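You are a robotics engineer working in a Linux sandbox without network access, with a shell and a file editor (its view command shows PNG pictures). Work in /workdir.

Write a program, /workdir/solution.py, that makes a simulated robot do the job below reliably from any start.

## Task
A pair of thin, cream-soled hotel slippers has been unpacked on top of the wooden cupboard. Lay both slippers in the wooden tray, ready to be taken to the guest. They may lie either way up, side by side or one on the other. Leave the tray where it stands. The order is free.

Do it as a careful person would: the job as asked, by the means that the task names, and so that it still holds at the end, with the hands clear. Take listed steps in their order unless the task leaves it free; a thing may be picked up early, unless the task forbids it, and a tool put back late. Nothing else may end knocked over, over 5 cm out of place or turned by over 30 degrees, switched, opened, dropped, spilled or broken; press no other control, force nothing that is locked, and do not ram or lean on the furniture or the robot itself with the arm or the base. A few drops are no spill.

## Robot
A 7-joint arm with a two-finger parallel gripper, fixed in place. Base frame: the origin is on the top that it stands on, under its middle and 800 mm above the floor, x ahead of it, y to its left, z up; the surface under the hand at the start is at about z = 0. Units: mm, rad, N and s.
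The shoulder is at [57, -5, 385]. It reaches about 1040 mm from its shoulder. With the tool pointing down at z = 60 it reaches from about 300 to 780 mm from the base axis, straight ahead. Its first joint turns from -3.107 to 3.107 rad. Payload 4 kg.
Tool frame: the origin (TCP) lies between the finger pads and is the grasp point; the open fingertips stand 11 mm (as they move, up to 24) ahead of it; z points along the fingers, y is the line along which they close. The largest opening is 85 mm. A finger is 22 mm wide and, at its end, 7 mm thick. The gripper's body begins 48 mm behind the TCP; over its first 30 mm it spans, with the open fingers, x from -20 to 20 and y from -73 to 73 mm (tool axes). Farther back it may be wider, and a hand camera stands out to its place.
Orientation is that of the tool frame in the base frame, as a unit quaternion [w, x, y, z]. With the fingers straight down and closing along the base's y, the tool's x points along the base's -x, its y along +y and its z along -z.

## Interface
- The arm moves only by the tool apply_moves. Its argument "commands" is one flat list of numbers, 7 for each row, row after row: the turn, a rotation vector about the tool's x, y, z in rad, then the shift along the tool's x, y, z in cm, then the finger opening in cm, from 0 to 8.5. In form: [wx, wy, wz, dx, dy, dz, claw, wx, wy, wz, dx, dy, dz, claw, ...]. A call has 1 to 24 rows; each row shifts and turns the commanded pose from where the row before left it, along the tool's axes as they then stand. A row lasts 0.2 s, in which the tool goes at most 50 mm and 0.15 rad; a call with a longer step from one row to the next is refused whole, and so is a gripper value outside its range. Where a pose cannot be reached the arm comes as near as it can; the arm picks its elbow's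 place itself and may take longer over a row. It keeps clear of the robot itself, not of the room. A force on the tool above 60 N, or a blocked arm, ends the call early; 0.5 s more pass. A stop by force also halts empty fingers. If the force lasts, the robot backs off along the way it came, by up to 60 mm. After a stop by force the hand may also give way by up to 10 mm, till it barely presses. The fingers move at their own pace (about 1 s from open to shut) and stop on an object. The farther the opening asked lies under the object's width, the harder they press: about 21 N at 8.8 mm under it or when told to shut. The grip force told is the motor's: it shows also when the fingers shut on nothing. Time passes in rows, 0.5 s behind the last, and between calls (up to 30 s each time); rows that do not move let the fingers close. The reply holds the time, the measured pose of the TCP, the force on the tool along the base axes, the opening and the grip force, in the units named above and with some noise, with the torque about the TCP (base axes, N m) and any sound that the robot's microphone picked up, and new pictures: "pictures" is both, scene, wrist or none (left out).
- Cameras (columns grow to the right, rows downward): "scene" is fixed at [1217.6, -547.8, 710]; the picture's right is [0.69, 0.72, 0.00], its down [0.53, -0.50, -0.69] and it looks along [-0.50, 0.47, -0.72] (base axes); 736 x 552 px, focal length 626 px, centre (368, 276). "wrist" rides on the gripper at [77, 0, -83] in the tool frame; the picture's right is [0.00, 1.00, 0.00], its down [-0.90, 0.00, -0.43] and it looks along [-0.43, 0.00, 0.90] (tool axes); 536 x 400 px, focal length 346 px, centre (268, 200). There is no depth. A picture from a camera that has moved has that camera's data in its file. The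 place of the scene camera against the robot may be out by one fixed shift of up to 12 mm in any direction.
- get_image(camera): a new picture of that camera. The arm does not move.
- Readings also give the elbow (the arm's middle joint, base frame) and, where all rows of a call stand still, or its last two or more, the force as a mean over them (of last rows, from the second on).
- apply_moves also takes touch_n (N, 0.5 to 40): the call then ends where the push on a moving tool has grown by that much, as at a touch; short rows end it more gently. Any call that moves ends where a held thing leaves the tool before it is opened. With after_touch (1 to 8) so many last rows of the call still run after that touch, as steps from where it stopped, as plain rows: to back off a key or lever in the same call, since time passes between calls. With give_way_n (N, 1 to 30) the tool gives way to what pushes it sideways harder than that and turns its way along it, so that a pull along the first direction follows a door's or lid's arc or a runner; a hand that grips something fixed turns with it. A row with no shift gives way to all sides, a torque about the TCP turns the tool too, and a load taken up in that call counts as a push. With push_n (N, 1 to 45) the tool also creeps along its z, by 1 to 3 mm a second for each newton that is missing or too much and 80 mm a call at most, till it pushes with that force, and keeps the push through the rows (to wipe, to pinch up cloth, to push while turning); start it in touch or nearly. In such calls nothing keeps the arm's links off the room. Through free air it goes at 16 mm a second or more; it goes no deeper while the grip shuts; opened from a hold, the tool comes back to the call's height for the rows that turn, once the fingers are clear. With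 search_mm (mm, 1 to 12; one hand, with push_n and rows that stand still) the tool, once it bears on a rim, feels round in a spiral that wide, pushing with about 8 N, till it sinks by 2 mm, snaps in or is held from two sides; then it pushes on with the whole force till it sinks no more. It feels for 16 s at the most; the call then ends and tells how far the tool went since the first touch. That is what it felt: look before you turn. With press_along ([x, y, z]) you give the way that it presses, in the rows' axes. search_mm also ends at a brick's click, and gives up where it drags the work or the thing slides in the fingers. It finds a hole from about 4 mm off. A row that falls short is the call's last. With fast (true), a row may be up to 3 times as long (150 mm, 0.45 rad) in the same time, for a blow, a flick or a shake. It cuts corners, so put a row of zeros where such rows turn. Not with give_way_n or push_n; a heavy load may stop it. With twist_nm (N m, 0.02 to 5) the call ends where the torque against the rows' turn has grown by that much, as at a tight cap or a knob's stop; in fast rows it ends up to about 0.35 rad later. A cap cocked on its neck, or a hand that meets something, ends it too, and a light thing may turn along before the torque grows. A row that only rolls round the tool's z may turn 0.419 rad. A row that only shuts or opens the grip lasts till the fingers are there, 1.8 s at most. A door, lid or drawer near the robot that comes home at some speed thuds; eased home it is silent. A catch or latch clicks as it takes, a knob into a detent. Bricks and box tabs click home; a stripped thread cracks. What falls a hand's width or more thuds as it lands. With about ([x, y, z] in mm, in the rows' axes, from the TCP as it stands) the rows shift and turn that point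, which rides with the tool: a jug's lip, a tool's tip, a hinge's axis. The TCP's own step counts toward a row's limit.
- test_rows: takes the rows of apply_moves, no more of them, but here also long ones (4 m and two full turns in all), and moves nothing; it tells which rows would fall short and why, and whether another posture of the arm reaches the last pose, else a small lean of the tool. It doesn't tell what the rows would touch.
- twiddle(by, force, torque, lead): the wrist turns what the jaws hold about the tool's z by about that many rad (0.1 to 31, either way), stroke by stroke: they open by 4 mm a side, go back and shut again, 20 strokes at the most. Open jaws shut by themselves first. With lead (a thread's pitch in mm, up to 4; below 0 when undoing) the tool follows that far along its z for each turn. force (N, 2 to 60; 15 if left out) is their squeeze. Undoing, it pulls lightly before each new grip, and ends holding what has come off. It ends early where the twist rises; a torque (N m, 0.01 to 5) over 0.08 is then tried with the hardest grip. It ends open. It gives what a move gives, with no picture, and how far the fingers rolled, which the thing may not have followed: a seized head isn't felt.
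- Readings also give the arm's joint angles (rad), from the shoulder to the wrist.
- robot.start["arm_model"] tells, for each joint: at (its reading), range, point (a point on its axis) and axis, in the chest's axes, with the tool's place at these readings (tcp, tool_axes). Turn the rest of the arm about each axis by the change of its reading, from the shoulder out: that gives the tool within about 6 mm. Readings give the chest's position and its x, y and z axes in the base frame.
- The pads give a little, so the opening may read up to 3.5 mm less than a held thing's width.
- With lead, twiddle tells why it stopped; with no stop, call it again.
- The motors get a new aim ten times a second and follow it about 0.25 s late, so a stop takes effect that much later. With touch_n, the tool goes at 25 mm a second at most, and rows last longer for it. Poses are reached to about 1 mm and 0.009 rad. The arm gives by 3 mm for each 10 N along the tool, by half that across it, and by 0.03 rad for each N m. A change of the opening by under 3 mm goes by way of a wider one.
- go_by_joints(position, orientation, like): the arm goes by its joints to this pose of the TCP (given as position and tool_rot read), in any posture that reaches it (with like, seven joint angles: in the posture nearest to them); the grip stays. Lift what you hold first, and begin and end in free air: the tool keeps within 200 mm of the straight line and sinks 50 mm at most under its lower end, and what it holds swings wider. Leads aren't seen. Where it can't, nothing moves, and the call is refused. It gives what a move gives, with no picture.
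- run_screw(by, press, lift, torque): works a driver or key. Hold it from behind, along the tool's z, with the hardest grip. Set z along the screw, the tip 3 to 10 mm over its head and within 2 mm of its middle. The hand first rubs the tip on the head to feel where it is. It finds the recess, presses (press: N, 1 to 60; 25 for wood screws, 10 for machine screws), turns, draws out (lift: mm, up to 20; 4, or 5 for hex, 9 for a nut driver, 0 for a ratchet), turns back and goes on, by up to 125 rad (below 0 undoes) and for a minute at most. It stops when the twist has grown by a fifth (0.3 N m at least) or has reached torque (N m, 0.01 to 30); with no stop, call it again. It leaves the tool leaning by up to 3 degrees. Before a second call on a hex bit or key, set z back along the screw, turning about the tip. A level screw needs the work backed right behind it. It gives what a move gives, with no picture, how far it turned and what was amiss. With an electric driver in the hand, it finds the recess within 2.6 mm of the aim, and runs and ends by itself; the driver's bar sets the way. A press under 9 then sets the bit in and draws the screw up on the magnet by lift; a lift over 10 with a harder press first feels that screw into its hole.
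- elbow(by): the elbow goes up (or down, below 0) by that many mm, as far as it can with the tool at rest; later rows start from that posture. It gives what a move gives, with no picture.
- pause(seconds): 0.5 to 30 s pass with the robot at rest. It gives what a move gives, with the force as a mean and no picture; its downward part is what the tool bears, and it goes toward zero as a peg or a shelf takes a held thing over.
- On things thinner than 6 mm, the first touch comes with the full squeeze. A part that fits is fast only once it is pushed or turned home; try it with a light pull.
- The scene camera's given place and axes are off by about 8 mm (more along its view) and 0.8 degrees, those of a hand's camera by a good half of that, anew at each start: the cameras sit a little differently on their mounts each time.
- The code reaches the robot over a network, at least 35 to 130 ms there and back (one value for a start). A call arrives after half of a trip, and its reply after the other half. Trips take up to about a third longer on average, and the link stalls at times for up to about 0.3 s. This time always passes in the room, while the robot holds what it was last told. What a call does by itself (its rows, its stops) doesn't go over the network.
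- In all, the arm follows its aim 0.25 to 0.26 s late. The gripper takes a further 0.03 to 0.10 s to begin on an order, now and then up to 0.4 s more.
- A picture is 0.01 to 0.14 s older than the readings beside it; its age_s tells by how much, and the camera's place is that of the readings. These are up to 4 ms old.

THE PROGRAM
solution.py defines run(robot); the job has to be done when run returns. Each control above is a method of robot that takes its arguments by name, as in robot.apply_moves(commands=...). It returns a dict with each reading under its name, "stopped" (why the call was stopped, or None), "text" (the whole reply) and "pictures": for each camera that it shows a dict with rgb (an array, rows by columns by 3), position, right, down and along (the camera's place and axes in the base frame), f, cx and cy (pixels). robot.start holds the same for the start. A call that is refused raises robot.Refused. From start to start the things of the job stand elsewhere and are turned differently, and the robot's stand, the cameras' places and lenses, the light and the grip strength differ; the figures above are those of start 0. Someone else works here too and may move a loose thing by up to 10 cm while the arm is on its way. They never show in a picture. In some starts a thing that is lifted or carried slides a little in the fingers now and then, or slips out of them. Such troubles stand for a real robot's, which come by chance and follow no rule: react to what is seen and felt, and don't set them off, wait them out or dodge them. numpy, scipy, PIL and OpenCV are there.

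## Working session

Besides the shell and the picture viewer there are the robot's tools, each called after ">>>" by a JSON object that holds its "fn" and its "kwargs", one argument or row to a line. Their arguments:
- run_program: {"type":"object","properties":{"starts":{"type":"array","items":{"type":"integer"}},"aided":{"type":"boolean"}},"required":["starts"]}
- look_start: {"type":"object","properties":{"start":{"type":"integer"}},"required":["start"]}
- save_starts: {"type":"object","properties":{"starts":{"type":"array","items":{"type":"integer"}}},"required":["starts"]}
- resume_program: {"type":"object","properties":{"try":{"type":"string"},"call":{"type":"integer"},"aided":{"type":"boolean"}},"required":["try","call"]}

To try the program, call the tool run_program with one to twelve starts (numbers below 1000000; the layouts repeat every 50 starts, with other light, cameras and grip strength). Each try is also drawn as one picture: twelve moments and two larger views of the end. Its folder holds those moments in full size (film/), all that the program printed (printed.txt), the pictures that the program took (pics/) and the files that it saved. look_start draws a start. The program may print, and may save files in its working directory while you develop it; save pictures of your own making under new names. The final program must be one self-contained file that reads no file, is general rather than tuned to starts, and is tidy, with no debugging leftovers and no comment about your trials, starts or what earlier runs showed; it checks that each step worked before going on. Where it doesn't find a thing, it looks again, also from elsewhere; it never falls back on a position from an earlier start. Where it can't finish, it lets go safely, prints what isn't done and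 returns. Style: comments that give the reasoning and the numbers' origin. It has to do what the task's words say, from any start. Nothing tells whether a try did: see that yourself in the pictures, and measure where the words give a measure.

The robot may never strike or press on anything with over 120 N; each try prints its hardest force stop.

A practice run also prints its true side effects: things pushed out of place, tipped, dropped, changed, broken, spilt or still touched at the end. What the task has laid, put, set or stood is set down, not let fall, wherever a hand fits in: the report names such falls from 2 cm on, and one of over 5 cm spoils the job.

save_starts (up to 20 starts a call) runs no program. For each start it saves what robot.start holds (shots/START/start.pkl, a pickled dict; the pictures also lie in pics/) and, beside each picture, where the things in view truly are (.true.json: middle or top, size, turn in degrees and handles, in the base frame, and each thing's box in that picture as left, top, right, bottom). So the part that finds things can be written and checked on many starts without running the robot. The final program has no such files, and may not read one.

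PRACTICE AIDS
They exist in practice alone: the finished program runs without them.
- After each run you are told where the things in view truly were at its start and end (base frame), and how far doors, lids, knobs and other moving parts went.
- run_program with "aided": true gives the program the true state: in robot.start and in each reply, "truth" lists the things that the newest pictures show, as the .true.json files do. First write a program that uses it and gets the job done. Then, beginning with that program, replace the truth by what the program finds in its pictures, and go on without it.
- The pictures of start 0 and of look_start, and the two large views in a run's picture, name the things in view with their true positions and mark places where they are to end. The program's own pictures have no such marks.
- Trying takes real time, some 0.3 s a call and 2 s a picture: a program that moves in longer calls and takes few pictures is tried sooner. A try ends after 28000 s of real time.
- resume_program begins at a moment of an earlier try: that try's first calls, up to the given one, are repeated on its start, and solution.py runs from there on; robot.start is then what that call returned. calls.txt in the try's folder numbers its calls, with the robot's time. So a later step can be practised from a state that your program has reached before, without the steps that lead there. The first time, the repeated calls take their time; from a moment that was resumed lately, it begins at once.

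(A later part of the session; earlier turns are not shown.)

```bash
cd /workdir && cat src/p5.py src/dbg.py dev/mk.sh
```

```text
# ---------------------------------------------------------------- the job

class Job:
    def __init__(self, robot):
        self.robot, self.arm = robot, Arm(robot)
        self.shift, self.white = np.zeros(3), None
        self.cupboard = self.tray = None
        self.laid_down = 0
        self.failed, self.just_slid = [], False

    # ---- getting about

    def open_space(self, pose, margin=135.0):
        """A pose nearby where the hand can turn right round: clear of the stand, the column and the wall."""
        pose = raised(pose, CLEAR)
        pose[:2] += unit(bearing(pose)) * max(300 - length(pose[:2] - SHOULDER[:2]), 0)
        pose[:2] -= self.cupboard.across * self.cupboard.wall_side * max(margin - self.cupboard.wall_gap(pose), 0)
        return leaned_into_reach(pose)

    def route(self, target, margin=135.0):
        here = self.arm.aim
        way = [leaned_into_reach(raised(here, HOVER))]
        if length(target[:2] - here[:2]) > 60 or abs(target[3] - here[3]) > 0.4:
            way += [self.open_space(here, margin), self.open_space(target, margin)]
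        return way + [target]

    def travel(self, target, then=(), margin=135.0):
        """Go there over everything, but only if the poses that are to follow can be reached too."""
        if not self.arm.can(self.route(target, margin) + list(then)):
            raise OutOfReach("the arm can't get there")
        self.arm.go(*self.route(target, margin), target)
        self.arm.straighten()
        self.arm.take_stock()

    # ---- looking

    def picture(self, camera):
        reply = self.robot.get_image(camera=camera)
        return {**self.arm.reply, **reply}

    def look(self):
        return View(self.picture("wrist"), "wrist", self.shift, self.white)

    def look_at(self, spot, height, margin=135.0):
        self.arm.go(*self.route(view_pose(spot, height), margin))
        self.arm.straighten()
        self.arm.go(view_pose(spot, height), view_pose(spot, height))
        self.arm.take_stock()
        return self.picture("wrist")

    def get_bearings(self):
        """Find the cupboard and the tray: roughly with the fixed camera, then from above with the hand's."""
        start = self.robot.start
        scene = View(start, "scene")
        self.cupboard = Cupboard([scene], heading(scene.eye - scene.axes[2] * scene.eye[2] / scene.axes[2, 2]))
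        self.tray = find_tray(self.cupboard, [scene])
        # That camera places the wall only to some 40 mm, so the first moves keep well off it.
        spots = [(self.cupboard.along * 355, 435), (self.cupboard.along * 750 if self.tray is None else self.tray[:2], 520)]
        replies = [self.look_at(spot, height, margin=190) for spot, height in spots]
        self.shift = camera_shift([View(reply, "wrist") for reply in replies])
        self.white = View(replies[0], "wrist", self.shift).white
        views = [View(reply, "wrist", self.shift, self.white) for reply in replies]
        self.cupboard = Cupboard(views, self.cupboard.angle)
        return views

    def overview(self):
        spots = [(self.cupboard.spot(355), 435), (self.tray[:2], 520)]
        spots.sort(key=lambda spot: length(spot[0] - self.arm.aim[:2]))
        return [View(self.look_at(*spot), "wrist", self.shift, self.white) for spot in spots]

    def survey(self, views):
        """The layout in these pictures; where something is missing, more are taken along the cupboard."""
        for distance in (600, 850, 1050, 420, None):
            tray = find_tray(self.cupboard, views)
            if tray is not None:
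                self.tray = tray
                outside, inside = (find_slippers(self.cupboard, views, tray, within) for within in (False, True))
                # One slipper may hide the other in the tray.
                if len(outside) + max(len(inside), self.laid_down if inside else 0) >= 2 or distance is None:
                    trace_layout(self, views, tray, outside, inside)
                    return Layout(self.cupboard, tray, outside, inside)
            if distance:
                views = views + [View(self.look_at(self.cupboard.spot(distance), 470), "wrist", self.shift, self.white)]
        return None

    def look_closely(self, layout, lie, steps):
        """The slipper's state in a picture from just over it; a Setback if it no longer lies as surveyed."""
        view = self.look()
        images = [slipper_evidence(self.cupboard, view, layout.tray)]
        for other in layout.others(lie):
            images = without([view], images, np.r_[other, THICKNESS, 0])
        state = fit_slipper([view], images, [np.r_[lie, THICKNESS, 0]], steps)
        sole = view.sample(images[0], sole_at(np.vstack([OUTLINE * 0.85, OUTLINE * 0.4]), state))
        trace("   close", state[:2] - lie[:2], "z %.0f sole %.0f/%.0f" % (state[3], sole.sum(), np.abs(sole).sum()))
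        if length(state[:2] - lie[:2]) > 30 or sole.sum() < max(0.7 * np.abs(sole).sum(), 3):
            raise Setback("the slipper is not where it was")
        return view, state

    def tray_from_afar(self):
        return find_tray(self.cupboard, [View(self.picture("scene"), "scene")])

    # ---- picking up and laying down

    def pick_and_lay(self, layout, lie, hold):
        afar = self.tray_from_afar()
        lie, grasp = self.pick(layout, lie, hold)
        trail = [grasp]
        try:
            there = self.lift(lie, hold, trail)
            for _ in range(3):
                place = layout.place(hold, self.arm.aim)
                if place is None:
                    raise Setback("there is no way into the tray")
                _, goal, pose = place
                self.carry(hold, there, goal, pose, trail)
                there, now = goal, self.tray_from_afar()
                if afar is None or now is None:
                    break
                # The fixed camera tells well enough by how much someone has moved the tray meanwhile.
                change = np.r_[now[:2] - afar[:2], wrap(2 * (now[2] - afar[2])) / 2]
                trace("   tray change", change * [1, 1, 57])
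                if length(change * [1, 1, 200]) < 18:
                    break
                afar, self.tray = now, layout.tray + change
                layout = Layout(self.cupboard, self.tray, [], [other + change for other in layout.inside])
            self.toe_height(goal)
        except Setback:
            if self.arm.holds():
                # Heel first, a hanging toe trails harmlessly over everything.
                self.arm.go(*trail[:0:-1], stride=22, turn=0.1, holding=True)
                self.set_down(layout, lie, grasp)
            raise
        self.arm.go(leaned_into_reach(raised(pose, HOVER + 20)), stride=15, holding=True)
        self.set_down(layout, goal, pose)
        self.laid_down += 1

    def pick(self, layout, lie, hold):
        """Returns the slipper's lie as it was found from close by, and the pose in which it is held."""
        arm, forward = self.arm, unit(lie[2])
        pose = layout.hold_pose(lie, hold)
        entry = moved(pose, -WEDGE * forward)
        self.travel(raised(entry, HOVER), then=[entry, pose])
        _, state = self.look_closely(layout, lie, (2, 2, 0, 2, 0))
        # A heel that stands up off the top is taken where it is, with the middle of the pads.
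        pose = moved(pose, state[:2] - lie[:2], max(state[3] - 30, 0))
        entry = moved(pose, -WEDGE * forward)
        arm.go(raised(entry, HOVER))
        if arm.go(moved(entry, up=16), touch_n=6):
            raise Setback("the hand met something over the heel")
        arm.take_stock()
        arm.go(moved(entry, up=14), moved(entry, up=14))
        arm.go(moved(entry, up=1), stride=3.5, touch_n=6)
        trace("   down", arm.measured(arm.aim[3])[:3] - entry[:3], arm.reply["contact_force"])
        if arm.reply["position"][2] > entry[2] + 5 and arm.reply["contact_force"][2] > 2:
            raise Setback("a finger came down on the slipper")
        # Sliding up the heel's taper centres the slipper between the fingers.
        arm.go(moved(pose, up=1), moved(pose, up=-1), stride=5)
        arm.grip(SQUEEZE)
        trace("   gap", arm.reply["finger_gap"], arm.reply["grip_force"], arm.reply["contact_force"])
        if not arm.holds():
            raise Setback("the fingers did not catch the heel")
        return state[:3], pose

    def toe_height(self, lie):
        """How high the held slipper's toe hangs, as the hand's camera sees it."""
        view = self.look()
        state = fit_held(view, view.tcp + 8 * view.tool[:, 2], lie[2])
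        height = state[3] + HALF_LENGTH * np.sin(state[4])
        trace("   toe %.0f slope %.0f behind %.0f" % (height, np.degrees(state[4]), length(np.r_[state[:2], state[3]] - view.tcp - 8 * view.tool[:, 2])))
        return height

    def carrying(self, lies, hold, turns):
        """Poses that carry a slipper over these lies, tipped up by the 12 degrees that its toe sags."""
        forward = unit(lies[..., 2])
        poses = on_tips(lies[..., :2] + HEEL_HOLD * forward, turns, (hold[0] + np.radians(12)) * forward, OPEN, 0)
        poses[..., 2] = CARRY
        return off_the_wall(self.cupboard, poses)

    def lift(self, lie, hold, trail):
        """Up to carrying height; a toe under the stand's plate is drawn out before it leaves the top."""
        arm, grasp = self.arm, trail[0]
        arm.go(moved(grasp, up=22), stride=6, holding=True)
        away = unit(heading(lie[:2] - np.clip(lie[:2], PLATE_LOW[:2], PLATE_HIGH[:2])))
        away *= max(20 - plate_gap(laid(OUTLINE[OUTLINE[:, 0] > 0], lie)).min(), 0)
        lie = lie + np.r_[away, 0]
        low = raised(grasp, HOVER - 20)
        way = [*leaned_into_reach([low, moved(low, away)]), self.carrying(lie, hold, grasp[3])]
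        arm.go(*way, stride=15, turn=0.06, holding=True)
        trail += way
        # It has to clear the tray's handles, and sags by some 25 mm more than its visible part tells.
        if self.toe_height(lie) < HANDLE + 40:
            raise Setback("the slipper has swung down between the fingers")
        return lie

    def carry(self, hold, lie, goal, pose, trail):
        """The slipper turns about its own middle, over the middle of the top, so a slip leaves it up here."""
        arm, cupboard = self.arm, self.cupboard
        turn = pose[3] - arm.aim[3]
        way = [lie, np.r_[goal[:2], lie[2] + turn]]
        if abs(turn) > 0.5:
            middle = cupboard.spot(np.clip((lie[:2] + goal[:2]) @ cupboard.along / 2, 430, 600))
            way[1:1] = [np.r_[middle, lie[2] + share * turn] for share in (0.1, 0.9)]
        lies = np.vstack([np.linspace(a, b, int(max(length(b[:2] - a[:2]) / 30, abs(b[2] - a[2]) / 0.13)) + 2)[1:]
                          for a, b in zip(way, way[1:])])
        poses = self.carrying(lies, hold, arm.aim[3] + lies[:, 2] - lie[2])
        # The tray slides at 3 N, so a toe that sinks on the way must stop the hand at less.
        try:
            if arm.go(*poses, touch_n=2.5, holding=True):
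                raise Setback("the slipper brushed against something")
        finally:
            trail += list(poses[:np.argmin(length((poses - arm.aim) * [1, 1, 1, 100, 0, 0]))])
        arm.take_stock()

    def set_down(self, layout, lie, pose):
        """Lower the heel till it is borne, open, and make sure that the slipper stays behind."""
        arm = self.arm
        # The shut fingertips stand 4 mm farther out than the open ones that the pose is for.
        touched = arm.go(moved(pose, up=6), stride=5, touch_n=3, holding=True)
        trace("   laid", arm.measured(arm.aim[3])[:3] - pose[:3], touched, arm.reply["contact_force"], arm.reply["finger_gap"])
        if touched and arm.reply["position"][2] > pose[2] + 30:
            # The toe has landed and has to slide on a little.
            touched = arm.go(moved(pose, up=6), stride=5, touch_n=5, holding=True)
            trace("   laid", arm.measured(arm.aim[3])[:3] - pose[:3], touched, arm.reply["contact_force"], arm.reply["finger_gap"])
        if touched:
            arm.go(moved(arm.aim, up=2))
        for distance in (14, 30, 60, 14):
            low = arm.aim
            arm.grip(OPEN)
            trace("   open", arm.reply["finger_gap"], arm.reply["grip_force"])
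            # Backing toward the heel's narrow end frees a slipper that is wedged between the open fingers,
            # at the latest when that end meets the tray's wall.
            backs = np.linspace(low, moved(low, -distance * unit(lie[2]), 2), 8)
            back = backs[np.logical_and.accumulate(layout.room(backs, OPEN) > 3)[1:].sum()]
            arm.go(back, moved(back, up=28), stride=7)
            arm.grip(SQUEEZE)
            if not arm.holds():
                break
            trace("   still held", arm.reply["finger_gap"], arm.reply["grip_force"])
            self.look()
            arm.go(back, low, stride=5, touch_n=3)
        arm.grip(OPEN)

    # ---- sliding

    def press(self, pose, force):
        """Down onto the sole, then on by what the arm gives under that force (2.3 N a mm).

        Returns the height, against the planned pose, at which the fingertips touch.
        """
        arm = self.arm
        if not arm.go(moved(pose, up=14), touch_n=4):
            arm.take_stock()
            arm.go(moved(pose, up=-9), stride=2, touch_n=4)
        level = arm.reply["position"][2] - pose[2]
        trace("   press level %.1f" % level, arm.reply["contact_force"])
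        if not -8.5 < level < 14:
            raise Setback("the fingertips did not find the sole")
        arm.go(moved(pose, up=level - force / 2.3))
        return level

    def slide(self, layout, lie, poses):
        arm = self.arm
        self.travel(leaned_into_reach(raised(poses[0], HOVER + 10)), then=poses[::2])
        self.look_closely(layout, lie, (2, 2, 0, 0, 0))
        arm.grip(TIPS)
        level = self.press(poses[0], 9)
        arm.go(*[moved(pose, up=level - 9 / 2.3) for pose in poses], stride=9, turn=0.07)
        trace("   slid", arm.reply["contact_force"], arm.measured(arm.aim[3])[:3] - arm.aim[:3])
        arm.go(moved(poses[-1], up=level + 30), stride=8)

    def pull(self, layout, lie, stop, strokes):
        arm = self.arm
        out = -unit(stop[3])
        # From here the camera looks straight down the tray's wall, whatever height that is lifted to.
        self.travel(leaned_into_reach(raised(moved(stop, 40 * out), HOVER + 30)), then=[raised(stop, HOVER), *strokes[0]])
        view, _ = self.look_closely(layout, lie, (2, 2, 0, 0, 0))
        tray = fit_tray([view], layout.tray, layout.tray_lift, (2, 2, 0))
        change = tray[:2] - layout.tray[:2]
        trace("   tray close", change)
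        if length(change) > 18:
            raise Setback("the tray is not where it was")
        arm.grip(TIPS)
        arm.go(leaned_into_reach(raised(moved(strokes[0][0], change + 5 * out), HOVER + 10)))
        level = None
        for start, end in strokes:
            start, end = moved(start, change), moved(end, change)
            if level is None:
                level = self.press(moved(start, 3 * out), 0)
            # At 16 N the fingers' hold on the sole is well over the pinch; the arm gives 8 mm sideways.
            arm.go(moved(start, out, level), moved(start, out, level - 7), moved(end, 8 * out, level - 7), stride=6)
            trace("   pulled", arm.reply["contact_force"], arm.measured(arm.aim[3])[:3] - arm.aim[:3])
            arm.go(moved(end, 4 * out, level + 7), stride=5)
            arm.go(moved(start, -4 * out, level + 7), moved(start, -4 * out, level + 7), stride=5)
            trace("   back", arm.reply["contact_force"])
            arm.go(moved(start, 2 * out, level + 7))
        arm.go(moved(arm.aim, 6 * out))

    # ---- deciding

    def options(self, layout):
        """What can be done next, as (step, slipper, details, the pose that tells it from others), most direct first."""
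        def slides(lies, spare, limit=np.inf):
            found = [(cost, lie, poses) for lie in lies for cost, poses in layout.slides(lie, spare, limit)]
            return [(self.slide, lie, (poses,), poses[-1]) for _, lie, poses in sorted(found, key=first)]

        # The pictures leave 6 mm of doubt about whether the tray stands on a slipper.
        free = [lie for lie in layout.outside if layout.under_tray(lie) < -6]
        caught = [lie for lie in layout.outside if layout.under_tray(lie) >= -6]
        picks = sorted(((cost, lie, hold) for lie in layout.outside
                        for cost, hold in layout.picks(lie, layout.others(lie))), key=first)
        if picks and not self.just_slid:
            yield from slides([lie for lie in free if lie is picks[0][1]], 8, picks[0][0] - 15)
        for _, lie, hold in picks:
            yield self.pick_and_lay, lie, (hold,), layout.hold_pose(lie, hold)
        yield from slides(free, 8)
        pulls = [(*option, lie) for lie in caught for option in layout.pulls(lie)]
        for _, stop, strokes, lie in sorted(pulls, key=first)[:12]:
            yield self.pull, lie, (stop, strokes), stop
        yield from slides(free, 2)
        yield from slides([lie for lie in caught if layout.under_tray(lie) < 3], 2)

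    def advance(self, layout):
        """Do the first step that the arm can reach and that has not failed twice; False if there is none."""
        for step, lie, details, pose in self.options(layout):
            if sum(length((pose - old) * [1, 1, 1, 100, 200, 200]) < 20 for old in self.failed) >= 2:
                continue
            trace(step.__name__, lie * [1, 1, 57.3], pose * [1, 1, 1, 57.3, 57.3, 57.3])
            self.just_slid = step == self.slide
            try:
                step(layout, lie, *details)
            except OutOfReach:
                trace("   out of reach")
                continue
            except Setback as setback:
                print(f"Trying again: {setback}.")
                trace("SETBACK", setback)
                self.failed.append(pose)
            return True
        return False

    def withdraw(self):
        arm = self.arm
        if arm.opening == SQUEEZE:
            if arm.holds():
                arm.go(np.r_[arm.aim[:2], 15, arm.aim[3:]], stride=5, touch_n=3)
            arm.grip(OPEN)
        arm.go(leaned_into_reach(raised(arm.aim, HOVER + 10)), stride=25)
        arm.take_stock()
        if arm.opening != OPEN:
            arm.grip(OPEN)

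    def run(self):
        layout, mishaps = None, 0
        for _ in range(24):
            try:
                self.withdraw()
                layout = None
                layout = self.survey(self.get_bearings() if self.white is None or self.tray is None else self.overview())
                if layout is None or not layout.outside or not self.advance(layout):
                    break
            except (Setback, self.robot.Refused) as setback:
                print(f"Setback: {setback}")
                mishaps += 1
                if mishaps > 5:
                    break
        if layout is None:
            print("Not done: the tray was not found.")
        elif layout.outside:
            print(f"Not done: {len(layout.outside)} slipper(s) still outside the tray.")
        else:
            print("Both slippers lie in the tray.")


def run(robot):
    Job(robot).run()


np.set_printoptions(precision=1, suppress=True, linewidth=200)
LOG = []
def trace(*a):
    with open('trace.txt', 'a') as f: print(*a, file=f)
CUP = []
def trace_move(arm, holding):
    r = arm.reply
    holding and trace("      h", r["finger_gap"], r["grip_force"])
    for w in ("sound", "thud", "click", "heard"):
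        if w in r["text"]: trace("      SOUND", r["text"][max(r["text"].find(w) - 40, 0):][:140].replace("\n", "|")); break
    if CUP and CUP[0].wall_gap(np.array(r["elbow"])) < 75:
        trace("      ELBOW %.0f nominal %.0f" % (CUP[0].wall_gap(np.array(r["elbow"])), CUP[0].wall_gap(elbow_spot(arm.aim))), np.array(r["joint angles"]), 't', r['t'])
def trace_layout(job, views, tray, outside, inside):
    f = lambda l: '(%.0f %.0f %.0f)' % (l[0], l[1], np.degrees(wrap(l[2])))
    CUP[:] = [job.cupboard]
    trace('t %.0f q' % job.arm.reply['t'], np.array(job.arm.reply['joint angles']), 'tray', f(tray), 'out', *map(f, outside), 'in', *map(f, inside))
    LOG.append(0)
    ims = []
    for v in views[:2]:
        im = np.uint8(255 * (v.rgb / 255) ** .7).copy()
        cv2.polylines(im, [cv2.convexHull(np.int32(v.project(tray_body(tray))))], True, (255, 255, 0), 1)
        for S, z in ((outside, 10.5), (inside, 19.5)):
            for s in S:
                cv2.polylines(im, [np.int32(v.project(at_height(laid(SOLE, s), z)) * 16)], True, (255, 0, 255), 1, shift=4)
        ims.append(im)
    cv2.imwrite('s%02d.jpg' % len(LOG), np.hstack(ims)[:, :, ::-1])
cd /workdir; cat src/p1.py src/p2.py src/p3.py src/p4.py src/p5.py src/dbg.py $1 > solution.py; python3 -c "import ast;ast.parse(open('solution.py').read())"
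```

```bash
cd /workdir && sh dev/mk.sh && wc -l solution.py
```

```text
1270 solution.py
```

>>> {"fn": "run_program", "kwargs": {
  "starts": [147,101,102,103,104,105,107,109,111,113,114,117]
}}

```text
start 147: the program ran to its end; ended at 267 s after 146 calls; force stops 0; side effects: none; picture: runs/022_start147/film.png
truly, at the start (base frame, mm): grey-edged slipper middle [269.0, -33.0, 6.0]; tea tray top [553.0, 53.0, 12.0], turned 136.0 degrees; grey-edged slipper middle [181.0, 108.0, 6.0]; wooden tray middle [553.0, 53.0, 34.0], turned 136.0 degrees
truly, at the end (base frame, mm): grey-edged slipper middle [556.0, 59.0, 15.0]; tea tray top [553.0, 50.0, 9.0], turned 137.0 degrees; grey-edged slipper middle [532.0, 31.0, 23.0]; wooden tray middle [553.0, 50.0, 31.0], turned 137.0 degrees
truly, parts that move: top amenity cupboard drawer slides from 0 (shut) to 308 (open) mm: 0 at the start, 0 to 0 on the way, 0 at the end; left amenity cupboard door turns from 0 (shut) to 108 (open) degrees: 0 at the start, 0 to 0 on the way, 0 at the end
Both slippers lie in the tray.

start 101: the program ran to its end; ended at 203 s after 94 calls; force stops 0; side effects: none; picture: runs/022_start101/film.png
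truly, at the start (base frame, mm): grey-edged slipper middle [362.0, -28.0, 6.0]; tea tray top [934.0, 90.0, 9.0], turned 19.0 degrees; grey-edged slipper middle [358.0, 119.0, 6.0]
truly, at the end (base frame, mm): grey-edged slipper middle [938.0, 94.0, 24.0]; tea tray top [934.0, 90.0, 9.0], turned 19.0 degrees; grey-edged slipper middle [928.0, 116.0, 15.0]
truly, parts that move: top amenity cupboard drawer slides from 0 (shut) to 308 (open) mm: 0 at the start, 0 to 0 on the way, 0 at the end; middle amenity cupboard drawer slides from 0 (shut) to 308 (open) mm: 0 at the start, 0 to 0 on the way, 0 at the end
Both slippers lie in the tray.

start 102: the program ran to its end; ended at 139 s after 70 calls; force stops 0; side effects: none; picture: runs/022_start102/film.png
truly, at the start (base frame, mm): grey-edged slipper middle [312.0, -28.0, 6.0]; tea tray top [686.0, 28.0, 9.0], turned -4.0 degrees; grey-edged slipper middle [308.0, 119.0, 6.0]; wooden tray middle [686.0, 28.0, 31.0], turned -4.0 degrees; top amenity cupboard drawer middle [500.0, 3.0, -170.0], slid to 0.0 (shut 0.0, open 308.0)
truly, at the end (base frame, mm): grey-edged slipper middle [734.0, 22.0, 22.0]; tea tray top [686.0, 28.0, 9.0], turned -4.0 degrees; grey-edged slipper middle [638.0, 51.0, 15.0]; wooden tray middle [686.0, 28.0, 31.0], turned -4.0 degrees
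truly, parts that move: top amenity cupboard drawer slides from 0 (shut) to 308 (open) mm: 0 at the start, 0 to 0 on the way, 0 at the end; middle amenity cupboard drawer slides from 0 (shut) to 308 (open) mm: 0 at the start, 0 to 0 on the way, 0 at the end; left amenity cupboard door turns from 0 (shut) to 108 (open) degrees: 0 at the start, 0 to 0 on the way, 0 at the end
Both slippers lie in the tray.

start 103: the program ran to its end; ended at 182 s after 81 calls; force stops 0; side effects: none; picture: runs/022_start103/film.png
truly, at the start (base frame, mm): grey-edged slipper middle [362.0, -28.0, 6.0]; tea tray top [875.0, -11.0, 9.0], turned 169.0 degrees; grey-edged slipper middle [358.0, 119.0, 6.0]
truly, at the end (base frame, mm): grey-edged slipper middle [875.0, 1.0, 24.0]; tea tray top [875.0, -11.0, 9.0], turned 169.0 degrees; grey-edged slipper middle [882.0, -16.0, 15.0]
truly, parts that move: top amenity cupboard drawer slides from 0 (shut) to 308 (open) mm: 0 at the start, 0 to 0 on the way, 0 at the end; middle amenity cupboard drawer slides from 0 (shut) to 308 (open) mm: 0 at the start, 0 to 0 on the way, 0 at the end
Trying again: stopped in row 19: the held thing left the tool; the commanded pose is now the measured one.
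Both slippers lie in the tray.

start 104: the program ran to its end; ended at 155 s after 68 calls; force stops 0; side effects: none; picture: runs/022_start104/film.png
truly, at the start (base frame, mm): grey-edged slipper middle [362.0, -28.0, 6.0]; tea tray top [838.0, 76.0, 9.0], turned -22.0 degrees; grey-edged slipper middle [358.0, 119.0, 6.0]; wooden tray middle [838.0, 76.0, 31.0], turned -22.0 degrees; top amenity cupboard drawer middle [550.0, 3.0, -170.0], slid to 0.0 (shut 0.0, open 308.0)
truly, at the end (base frame, mm): grey-edged slipper middle [842.0, 83.0, 24.0]; tea tray top [838.0, 76.0, 9.0], turned -22.0 degrees; grey-edged slipper middle [832.0, 68.0, 15.0]
truly, parts that move: top amenity cupboard drawer slides from 0 (shut) to 308 (open) mm: 0 at the start, 0 to 0 on the way, 0 at the end; left amenity cupboard door turns from 0 (shut) to 108 (open) degrees: 0 at the start, 0 to 0 on the way, 0 at the end
Both slippers lie in the tray.

start 105: the program ran to its end; ended at 185 s after 85 calls; force stops 0; side effects: none; picture: runs/022_start105/film.png
truly, at the start (base frame, mm): grey-edged slipper middle [312.0, -78.0, 6.0]; tea tray top [850.0, 12.0, 9.0], turned 21.0 degrees; grey-edged slipper middle [308.0, 69.0, 6.0]; wooden tray middle [850.0, 12.0, 31.0], turned 21.0 degrees
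truly, at the end (base frame, mm): grey-edged slipper middle [854.0, 15.0, 24.0]; tea tray top [850.0, 12.0, 9.0], turned 21.0 degrees; grey-edged slipper middle [845.0, 21.0, 15.0]
truly, parts that move: top amenity cupboard drawer slides from 0 (shut) to 308 (open) mm: 0 at the start, 0 to 0 on the way, 0 at the end; middle amenity cupboard drawer slides from 0 (shut) to 308 (open) mm: 0 at the start, 0 to 0 on the way, 0 at the end
Both slippers lie in the tray.

start 107: the program ran to its end; ended at 134 s after 67 calls; force stops 0; side effects: none; picture: runs/022_start107/film.png
truly, at the start (base frame, mm): grey-edged slipper middle [310.0, -27.0, 6.0]; tea tray top [630.0, 87.0, 9.0], turned -162.0 degrees; grey-edged slipper middle [221.0, 93.0, 6.0]; wooden tray middle [630.0, 87.0, 31.0], turned -162.0 degrees; top amenity cupboard drawer middle [550.0, 3.0, -170.0], slid to 0.0 (shut 0.0, open 308.0)
truly, at the end (base frame, mm): grey-edged slipper middle [672.0, 101.0, 23.0]; tea tray top [638.0, 90.0, 9.0], turned -162.0 degrees; grey-edged slipper middle [582.0, 91.0, 15.0]; wooden tray middle [638.0, 90.0, 31.0], turned -162.0 degrees
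truly, parts that move: top amenity cupboard drawer slides from 0 (shut) to 308 (open) mm: 0 at the start, 0 to 0 on the way, 0 at the end; left amenity cupboard door turns from 0 (shut) to 108 (open) degrees: 0 at the start, 0 to 0 on the way, 0 at the end; middle amenity cupboard drawer slides from 0 (shut) to 308 (open) mm: 0 at the start, 0 to 0 on the way, 0 at the end
Both slippers lie in the tray.

start 109: the program ran to its end; ended at 145 s after 67 calls; force stops 0; side effects: none; picture: runs/022_start109/film.png
truly, at the start (base frame, mm): grey-edged slipper middle [362.0, -28.0, 6.0]; tea tray top [643.0, 39.0, 9.0], turned -93.0 degrees; grey-edged slipper middle [355.0, 119.0, 6.0]
truly, at the end (base frame, mm): grey-edged slipper middle [656.0, 35.0, 15.0]; tea tray top [652.0, 38.0, 9.0], turned -92.0 degrees; grey-edged slipper middle [640.0, 40.0, 24.0]; wooden tray middle [652.0, 38.0, 31.0], turned -92.0 degrees
truly, parts that move: top amenity cupboard drawer slides from 0 (shut) to 308 (open) mm: 0 at the start, 0 to 0 on the way, 0 at the end; left amenity cupboard door turns from 0 (shut) to 108 (open) degrees: 0 at the start, 0 to 0 on the way, 0 at the end; middle amenity cupboard drawer slides from 0 (shut) to 308 (open) mm: 0 at the start, 0 to 0 on the way, 0 at the end
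Both slippers lie in the tray.

start 111: the program ran to its end; ended at 148 s after 68 calls; force stops 0; side effects: none; picture: runs/022_start111/film.png
truly, at the start (base frame, mm): grey-edged slipper middle [362.0, -28.0, 6.0]; tea tray top [717.0, 51.0, 9.0], turned -75.0 degrees; grey-edged slipper middle [358.0, 119.0, 6.0]; wooden tray middle [717.0, 51.0, 31.0], turned -75.0 degrees
truly, at the end (base frame, mm): grey-edged slipper middle [736.0, 32.0, 23.0]; tea tray top [717.0, 51.0, 9.0], turned -75.0 degrees; grey-edged slipper middle [687.0, 94.0, 15.0]; wooden tray middle [717.0, 51.0, 31.0], turned -75.0 degrees
truly, parts that move: top amenity cupboard drawer slides from 0 (shut) to 308 (open) mm: 0 at the start, 0 to 0 on the way, 0 at the end; middle amenity cupboard drawer slides from 0 (shut) to 308 (open) mm: 0 at the start, 0 to 0 on the way, 0 at the end; left amenity cupboard door turns from 0 (shut) to 108 (open) degrees: 0 at the start, 0 to 0 on the way, 0 at the end
Both slippers lie in the tray.

start 113: the program ran to its end; ended at 388 s after 163 calls; force stops 0; side effects: none; picture: runs/022_start113/film.png
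truly, at the start (base frame, mm): grey-edged slipper middle [362.0, -28.0, 6.0]; tea tray top [932.0, 91.0, 9.0], turned -172.0 degrees; grey-edged slipper middle [358.0, 119.0, 6.0]
truly, at the end (base frame, mm): grey-edged slipper middle [937.0, 64.0, 22.0]; tea tray top [932.0, 91.0, 9.0], turned -172.0 degrees; grey-edged slipper middle [930.0, 109.0, 15.0]
truly, parts that move: top amenity cupboard drawer slides from 0 (shut) to 308 (open) mm: 0 at the start, 0 to 0 on the way, 0 at the end
Trying again: the slipper brushed against something.
Trying again: the slipper brushed against something.
Both slippers lie in the tray.

start 114: the program ran to its end; ended at 215 s after 111 calls; force stops 0; side effects: none; picture: runs/022_start114/film.png
truly, at the start (base frame, mm): grey-edged slipper middle [271.0, -79.0, 6.0]; tea tray top [566.0, 135.0, 12.0], turned 174.0 degrees; grey-edged slipper middle [221.0, 116.0, 6.0]; wooden tray middle [567.0, 135.0, 34.0], turned 174.0 degrees; top amenity cupboard drawer middle [500.0, 3.0, -170.0], slid to 0.0 (shut 0.0, open 308.0)
truly, at the end (base frame, mm): grey-edged slipper middle [562.0, 135.0, 15.0]; tea tray top [565.0, 136.0, 9.0], turned 173.0 degrees; grey-edged slipper middle [566.0, 168.0, 23.0]; wooden tray middle [565.0, 136.0, 31.0], turned 173.0 degrees
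truly, parts that move: top amenity cupboard drawer slides from 0 (shut) to 308 (open) mm: 0 at the start, 0 to 0 on the way, 0 at the end; left amenity cupboard door turns from 0 (shut) to 108 (open) degrees: 0 at the start, 0 to 0 on the way, 0 at the end
Both slippers lie in the tray.

start 117: the program ran to its end; ended at 159 s after 68 calls; force stops 0; side effects: none; picture: runs/022_start117/film.png
truly, at the start (base frame, mm): grey-edged slipper middle [312.0, -78.0, 6.0]; tea tray top [776.0, -29.0, 9.0], turned 97.0 degrees; grey-edged slipper middle [308.0, 69.0, 6.0]; wooden tray middle [776.0, -29.0, 31.0], turned 97.0 degrees
truly, at the end (base frame, mm): grey-edged slipper middle [778.0, -32.0, 24.0]; tea tray top [776.0, -29.0, 9.0], turned 97.0 degrees; grey-edged slipper middle [758.0, -38.0, 15.0]
truly, parts that move: top amenity cupboard drawer slides from 0 (shut) to 308 (open) mm: 0 at the start, 0 to 0 on the way, 0 at the end; middle amenity cupboard drawer slides from 0 (shut) to 308 (open) mm: 0 at the start, 0 to 0 on the way, 0 at the end; left amenity cupboard door turns from 0 (shut) to 108 (open) degrees: 0 at the start, 0 to 0 on the way, 0 at the end
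Both slippers lie in the tray.
```

```bash
cd /workdir && grep -E "SETBACK|ELBOW|SOUND|still held|elbow|out of reach" runs/022_*/trace.txt | cut -c1-220; echo; cat runs/022_start103/trace.txt; echo; cat runs/022_start113/trace.txt
```

```text
runs/022_start101/trace.txt:   elbow before [157.6, -64.2, 787.9] [156.3  -2.6]
runs/022_start101/trace.txt:   elbow after [152.8, -28.2, 795.5] -0.227
runs/022_start101/trace.txt:   elbow before [392.0, -67.3, 634.8] [346.   81.4]
runs/022_start101/trace.txt:   elbow after [357.6, 44.4, 682.9] -0.168
runs/022_start101/trace.txt:   elbow before [357.2, 84.0, 669.3] [357.9  31.3]
runs/022_start101/trace.txt:   elbow after [357.3, 69.2, 674.4] 0.398
runs/022_start101/trace.txt:   elbow before [151.3, 47.9, 792.1] [160.6  23.7]
runs/022_start101/trace.txt:   elbow after [153.4, 45.5, 793.0] 0.36
runs/022_start101/trace.txt:   elbow before [155.8, 51.6, 793.1] [160.6  23.7]
runs/022_start101/trace.txt:   elbow after [155.8, 51.6, 793.1] 0.382
runs/022_start101/trace.txt:   elbow before [361.5, 65.4, 676.4] [358.1  31.2]
runs/022_start101/trace.txt:   elbow after [356.4, 66.5, 674.9] 0.372
runs/022_start101/trace.txt:   elbow before [329.0, 60.8, 700.8] [330.5  28.5]
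runs/022_start101/trace.txt:   elbow after [329.0, 60.8, 700.8] 0.319
runs/022_start101/trace.txt:   elbow before [153.0, 42.6, 792.0] [160.6  23.7]
runs/022_start101/trace.txt:   elbow after [153.6, 42.4, 794.1] 0.319
runs/022_start102/trace.txt:   elbow before [157.5, -33.9, 790.8] [156.3  -1. ]
runs/022_start102/trace.txt:   elbow after [154.3, -32.9, 791.6] -0.33
runs/022_start102/trace.txt:   elbow before [309.6, -27.5, 725.6] [302.7  12.9]
runs/022_start102/trace.txt:   elbow after [308.5, -29.6, 726.2] -0.319
runs/022_start102/trace.txt:   elbow before [330.5, -30.3, 709.4] [321.2  11.7]
runs/022_start102/trace.txt:   elbow after [324.9, 0.5, 710.3] -0.026
runs/022_start103/trace.txt:SETBACK stopped in row 19: the held thing left the tool; the commanded pose is now the measured one
runs/022_start109/trace.txt:   elbow before [141.1, -85.3, 789.4] [154.8 -23.5]
runs/022_start109/trace.txt:   elbow after [145.0, -57.6, 793.8] -0.358
runs/022_start109/trace.txt:   elbow before [313.3, -32.9, 716.3] [306.8  15.3]
runs/022_start109/trace.txt:   elbow after [310.0, -5.8, 724.8] -0.148
runs/022_start113/trace.txt:   elbow before [384.0, -53.9, 644.2] [345.1  82. ]
runs/022_start113/trace.txt:   elbow after [359.8, 26.5, 679.1] -0.246
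runs/022_start113/trace.txt:SETBACK the slipper brushed against something
runs/022_start113/trace.txt:   elbow before [154.7, 50.9, 792.4] [160.3  23. ]
runs/022_start113/trace.txt:   elbow after [154.7, 50.9, 792.4] 0.414
runs/022_start113/trace.txt:   elbow before [350.3, 70.4, 683.1] [355.6  31. ]
runs/022_start113/trace.txt:   elbow after [351.7, 37.5, 687.0] 0.126
runs/022_start113/trace.txt:   elbow before [370.9, -27.5, 666.9] [340.6  82.4]
runs/022_start113/trace.txt:   elbow after [355.0, 23.7, 684.8] -0.265
runs/022_start113/trace.txt:SETBACK the slipper brushed against something
runs/022_start113/trace.txt:   elbow before [157.1, 46.2, 794.4] [160.3  23. ]
runs/022_start113/trace.txt:   elbow after [157.1, 46.2, 794.4] 0.353
runs/022_start113/trace.txt:   elbow before [357.5, 65.4, 676.2] [355.6  30.9]
runs/022_start113/trace.txt:   elbow after [353.1, 67.3, 677.5] 0.382
runs/022_start113/trace.txt:   elbow before [356.8, 16.5, 685.2] [334.1  85.5]
runs/022_start113/trace.txt:   elbow after [347.5, 48.6, 691.8] -0.164
runs/022_start113/trace.txt:   elbow before [358.3, 88.2, 673.6] [355.6  31. ]
runs/022_start113/trace.txt:   elbow after [352.4, 69.4, 677.4] 0.401
runs/022_start113/trace.txt:   elbow before [153.8, 49.6, 792.3] [160.3  23. ]
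runs/022_start113/trace.txt:   elbow after [156.1, 45.6, 794.5] 0.358
runs/022_start113/trace.txt:   elbow before [157.5, 46.4, 791.0] [160.3  23. ]
runs/022_start113/trace.txt:   elbow after [157.5, 46.4, 791.0] 0.384
runs/022_start113/trace.txt:   elbow before [351.5, 69.7, 679.7] [355.1  30.9]
runs/022_start113/trace.txt:   elbow after [351.5, 69.7, 679.7] 0.372
runs/022_start113/trace.txt:   elbow before [354.7, 61.5, 678.8] [355.6  31. ]
runs/022_start113/trace.txt:   elbow after [353.7, 60.8, 676.9] 0.349
runs/022_start113/trace.txt:   elbow before [153.9, 44.7, 789.6] [160.3  23. ]
runs/022_start113/trace.txt:   elbow after [156.1, 45.0, 793.1] 0.347

t 14 q [-0.   0.7 -0.   1.   0.   1.  -0. ] tray (873 -9 168) out (369 120 -178) (351 -29 8) in
pick_and_lay [368.5 119.6 182.3] [469.4 123.6  11.    2.3  -0.   -0. ]
   close [1.1 1.4] z 10 sole 76/76
   down [ 0.8 -0.2  2.6] [-0.3, 0.1, 0.5]
   gap 78.7 21.6 [-0.7, -0.4, 5.7]
      h 77.4 18.6
      h 76.2 20.9
   toe 167 slope -2 behind 105
      h 74.6 20.2
      h 74.6 20.3
   tray change [-1.2 -2.6 -0.4]
   toe 130 slope -10 behind 108
      h 74.6 20.5
      h 65.8 0.0
   stop: stopped in row 19: the held thing left the tool; the commanded pose is now the measured one
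SETBACK stopped in row 19: the held thing left the tool; the commanded pose is now the measured one
t 86 q [ 0.1  0.3 -0.2  1.7  0.1  1.1 -0.1] tray (874 -9 168) out (350 -29 7) in (874 -8 -44)
slide [350.  -29.1   7.4] [440.  -28.1  31.5   7.4   0.    0. ]
   close [ 4.1 -0.2] z 10 sole 83/83
   press level 0.0 [0.4, -0.9, 2.5]
   slid [-3.4, 0.5, 8.9] [-2.   1.2  2.8]
t 119 q [-0.1  0.7 -0.1  1.   0.1  1.  -0. ] tray (874 -9 168) out (439 -27 8) in (874 -8 -44)
pick_and_lay [438.7 -27.1   7.6] [338.5 -40.5  11.    7.6   0.    0. ]
   close [ 0.  -2.1] z 9 sole 26/26
   down [-1.   0.8  0.3] [-0.8, -0.1, 0.9]
   gap 77.1 23.9 [0.8, -0.7, 9.7]
      h 74.7 22.5
      h 74.7 22.7
   toe 206 slope 8 behind 111
      h 74.7 22.9
   tray change [-0.5 -1.8 -0.1]
   toe 208 slope 8 behind 114
      h 74.7 22.7
      h 74.7 23.2
   laid [ 0.5 -0.7  6.3] False [-0.8, -0.4, -0.2] 74.7
   open 85.0 0.0
t 181 q [ 0.   0.3 -0.2  1.7  0.1  1.1 -0.1] tray (874 -9 168) out in (868 -0 11) (874 -8 -44)

t 14 q [ 0.1  0.8 -0.1  0.8  0.1  1.  -0. ] tray (933 91 8) out (369 118 -177) (353 -30 8) in
pick_and_lay [369.3 118.2 182.9] [470.2 123.2  11.  182.9  -0.   -0. ]
   elbow before [384.0, -53.9, 644.2] [345.1  82. ]
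   elbow after [359.8, 26.5, 679.1] -0.246
   close [-2.  2.] z 10 sole 26/26
   down [-0.8 -0.3  2.9] [0.1, 0.5, -0.2]
   gap 78.9 21.8 [0.2, -1.3, 4.3]
      h 77.9 20.4
      h 77.9 19.5
   toe 141 slope -8 behind 111
      h 77.8 19.7
      h 77.8 19.4
      h 77.8 18.8
      h 77.8 18.7
      h 77.8 19.3
      h 77.8 20.0
   laid [ 1.4 -1.4  5.2] False [-0.6, -0.3, 0.1] 77.8
   open 85.3 0.1
SETBACK the slipper brushed against something
   elbow before [154.7, 50.9, 792.4] [160.3  23. ]
   elbow after [154.7, 50.9, 792.4] 0.414
   elbow before [350.3, 70.4, 683.1] [355.6  31. ]
   elbow after [351.7, 37.5, 687.0] 0.126
t 108 q [ 0.2  0.8  0.1  0.8 -0.1  1.   0. ] tray (933 91 8) out (353 -30 8) (357 117 -177) in
pick_and_lay [357.2 117.3 182.9] [458.1 122.3  11.  182.9  -0.   -0. ]
   elbow before [370.9, -27.5, 666.9] [340.6  82.4]
   elbow after [355.0, 23.7, 684.8] -0.265
   close [-2.5  0.6] z 11 sole 26/26
   down [ 0.5 -0.1  2.1] [-1.1, 0.1, -0.7]
   gap 76.3 22.7 [-0.6, 2.2, 5.8]
      h 74.9 21.3
      h 73.9 19.9
   toe 174 slope 0 behind 111
      h 73.6 19.0
      h 72.3 20.2
      h 72.3 20.3
      h 72.3 19.6
      h 72.4 21.0
      h 72.4 20.4
   laid [2.3 1.4 7.9] False [-0.6, 1.3, -0.1] 72.4
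   open 85.1 0.0
SETBACK the slipper brushed against something
   elbow before [157.1, 46.2, 794.4] [160.3  23. ]
   elbow after [157.1, 46.2, 794.4] 0.353
   elbow before [357.5, 65.4, 676.2] [355.6  30.9]
   elbow after [353.1, 67.3, 677.5] 0.382
t 198 q [ 0.2  0.8  0.4  0.8 -0.3  1.   0.2] tray (933 91 8) out (341 113 -174) (354 -30 8) in
pick_and_lay [341.  112.7 186.2] [441.4 123.5  11.  186.2  -0.   -0. ]
   elbow before [356.8, 16.5, 685.2] [334.1  85.5]
   elbow after [347.5, 48.6, 691.8] -0.164
   close [-4.   0.5] z 12 sole 26/26
   down [-0.2  1.8  0. ] [-0.2, -1.0, 1.4]
   gap 78.2 22.5 [-0.2, -0.3, 11.2]
      h 75.3 22.9
      h 75.3 22.0
   toe 216 slope 10 behind 114
      h 74.7 22.1
      h 74.7 22.0
   tray change [ 0.7 -0.  -0.1]
   toe 165 slope -2 behind 111
      h 74.7 22.2
      h 75.1 21.8
   laid [ 1.  -0.7  5.1] False [-0.2, 0.3, 0.6] 75.1
   open 85.1 0.0
   elbow before [358.3, 88.2, 673.6] [355.6  31. ]
   elbow after [352.4, 69.4, 677.4] 0.401
   elbow before [153.8, 49.6, 792.3] [160.3  23. ]
   elbow after [156.1, 45.6, 794.5] 0.358
t 284 q [ 0.5  0.3  0.4  1.8 -0.1  1.1  0.1] tray (933 91 8) out (353 -30 8) in (921 104 25)
slide [353.4 -29.7   7.9] [443.4 -29.3  31.5   7.9   0.    0. ]
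   close [-0.1  0.1] z 10 sole 85/85
   press level 0.1 [-0.2, -0.6, 1.5]
   slid [-3.5, -1.3, 10.0] [-1.5  0.6  2.9]
   elbow before [157.5, 46.4, 791.0] [160.3  23. ]
   elbow after [157.5, 46.4, 791.0] 0.384
   elbow before [351.5, 69.7, 679.7] [355.1  30.9]
   elbow after [351.5, 69.7, 679.7] 0.372
t 320 q [ 0.2  0.8  0.4  0.8 -0.3  1.   0.1] tray (933 91 8) out (444 -29 8) in (922 104 25)
pick_and_lay [444.1 -29.5   8.3] [344.2 -44.1  11.    8.3   0.    0. ]
   close [-3.  -0.8] z 9 sole 28/28
   down [-0.4 -1.  -0.1] [0.7, 0.1, 0.3]
   gap 78.5 21.9 [-1.2, 1.3, 11.5]
      h 76.7 19.1
      h 76.7 18.7
   toe 189 slope 4 behind 114
      h 76.7 18.7
   tray change [ 0.7  0.2 -0.1]
   toe 198 slope 6 behind 111
      h 76.7 18.9
      h 76.7 19.2
   laid [0.2 2.  8.6] True [-0.9, -0.9, 1.4] 76.7
   open 85.2 0.2
   elbow before [354.7, 61.5, 678.8] [355.6  31. ]
   elbow after [353.7, 60.8, 676.9] 0.349
   elbow before [153.9, 44.7, 789.6] [160.3  23. ]
   elbow after [156.1, 45.0, 793.1] 0.347
t 388 q [ 0.5  0.3  0.3  1.8 -0.1  1.2  0.1] tray (934 91 8) out in (931 62 9) (922 104 25)
```

View /workdir/runs/022_start103/film.png

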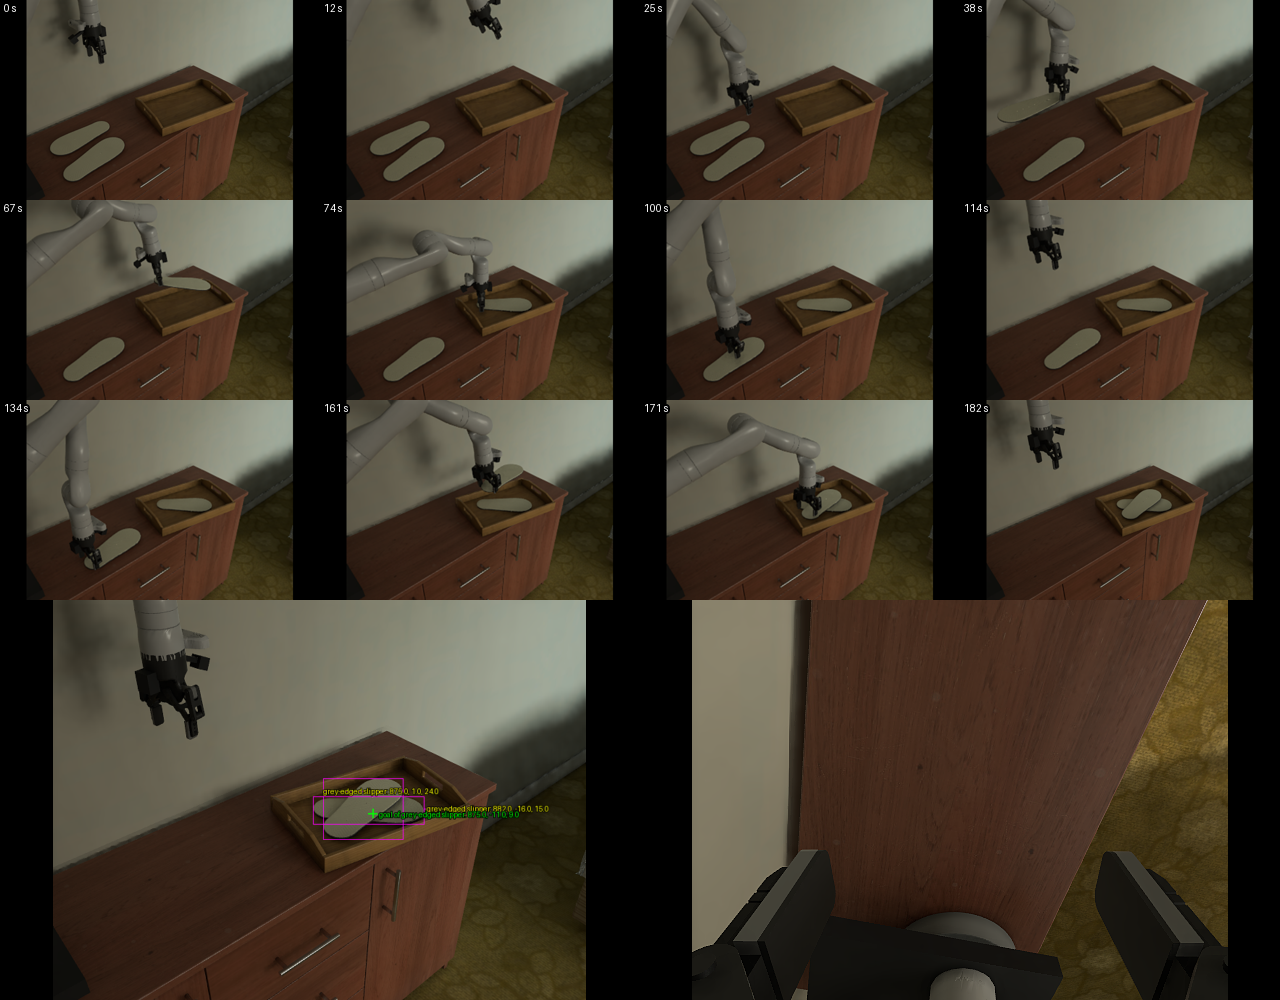

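```bash
cd /workdir && ls runs/022_start113 runs/022_start113/film runs/022_start113/pics | head -80; cut -c1-200 runs/022_start113/calls.txt | sed -n 15,75p
```

```text
runs/022_start113:
calls.txt
film
film.png
pics
printed.txt
s01.jpg
s02.jpg
s03.jpg
s04.jpg
s05.jpg
s06.jpg
solution.py
trace.txt

runs/022_start113/film:
00_0s.png
01_23s.png
02_65s.png
03_87s.png
04_105s.png
05_127s.png
06_175s.png
07_204s.png
08_260s.png
09_291s.png
10_364s.png
11_388s.png

runs/022_start113/pics:
000_scene.json
000_scene.png
000_wrist.json
000_wrist.png
006_wrist.json
006_wrist.png
010_wrist.json
010_wrist.png
011_scene.json
011_scene.png
017_wrist.json
017_wrist.png
028_wrist.json
028_wrist.png
050_wrist.json
050_wrist.png
055_wrist.json
055_wrist.png
056_scene.json
056_scene.png
062_wrist.json
062_wrist.png
073_wrist.json
073_wrist.png
093_wrist.json
093_wrist.png
098_wrist.json
098_wrist.png
099_scene.json
099_scene.png
104_wrist.json
104_wrist.png
114_wrist.json
114_wrist.png
119_scene.json
119_scene.png
120_wrist.json
120_wrist.png
132_wrist.json
132_wrist.png
136_wrist.json
136_wrist.png
140_wrist.json
140_wrist.png
153_wrist.json
153_wrist.png
157_wrist.json
157_wrist.png
158_scene.json
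158_scene.png
15 33.6 s apply_moves
16 37.1 s apply_moves
17 38.1 s apply_moves
18 39.5 s apply_moves
19 41.3 s apply_moves
20 42.3 s apply_moves
21 43.7 s apply_moves
22 46.6 s apply_moves
23 46.7 s get_image
24 65.4 s apply_moves
25 69.4 s apply_moves
26 74.8 s apply_moves
27 80.2 s apply_moves
28 83.6 s apply_moves
29 86.8 s apply_moves
30 87.8 s apply_moves
31 90.0 s apply_moves
32 91.2 s apply_moves
33 92.4 s apply_moves
34 93.6 s apply_moves
35 99.0 s apply_moves
36 99.8 s apply_moves
37 100.8 s elbow
38 101.8 s apply_moves
39 101.9 s get_image
40 105.1 s apply_moves
41 106.5 s elbow
42 107.5 s apply_moves
43 107.6 s get_image
44 113.8 s get_image
45 114.5 s test_rows
46 120.1 s apply_moves
47 121.3 s apply_moves
48 122.8 s elbow
49 122.9 s get_image
50 123.8 s apply_moves
51 127.3 s apply_moves
52 128.3 s apply_moves
53 129.7 s apply_moves
54 131.5 s apply_moves
55 132.7 s apply_moves
56 134.1 s apply_moves
57 137.1 s apply_moves
58 137.2 s get_image
59 155.8 s apply_moves
60 160.2 s apply_moves
61 165.6 s apply_moves
62 171.2 s apply_moves
63 174.9 s apply_moves
64 178.2 s apply_moves
65 179.2 s apply_moves
66 181.4 s apply_moves
67 182.6 s apply_moves
68 183.8 s apply_moves
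69 185.0 s apply_moves
70 190.4 s apply_moves
71 191.2 s apply_moves
72 192.1 s elbow
73 193.1 s apply_moves
74 193.2 s get_image
75 196.2 s apply_moves
```

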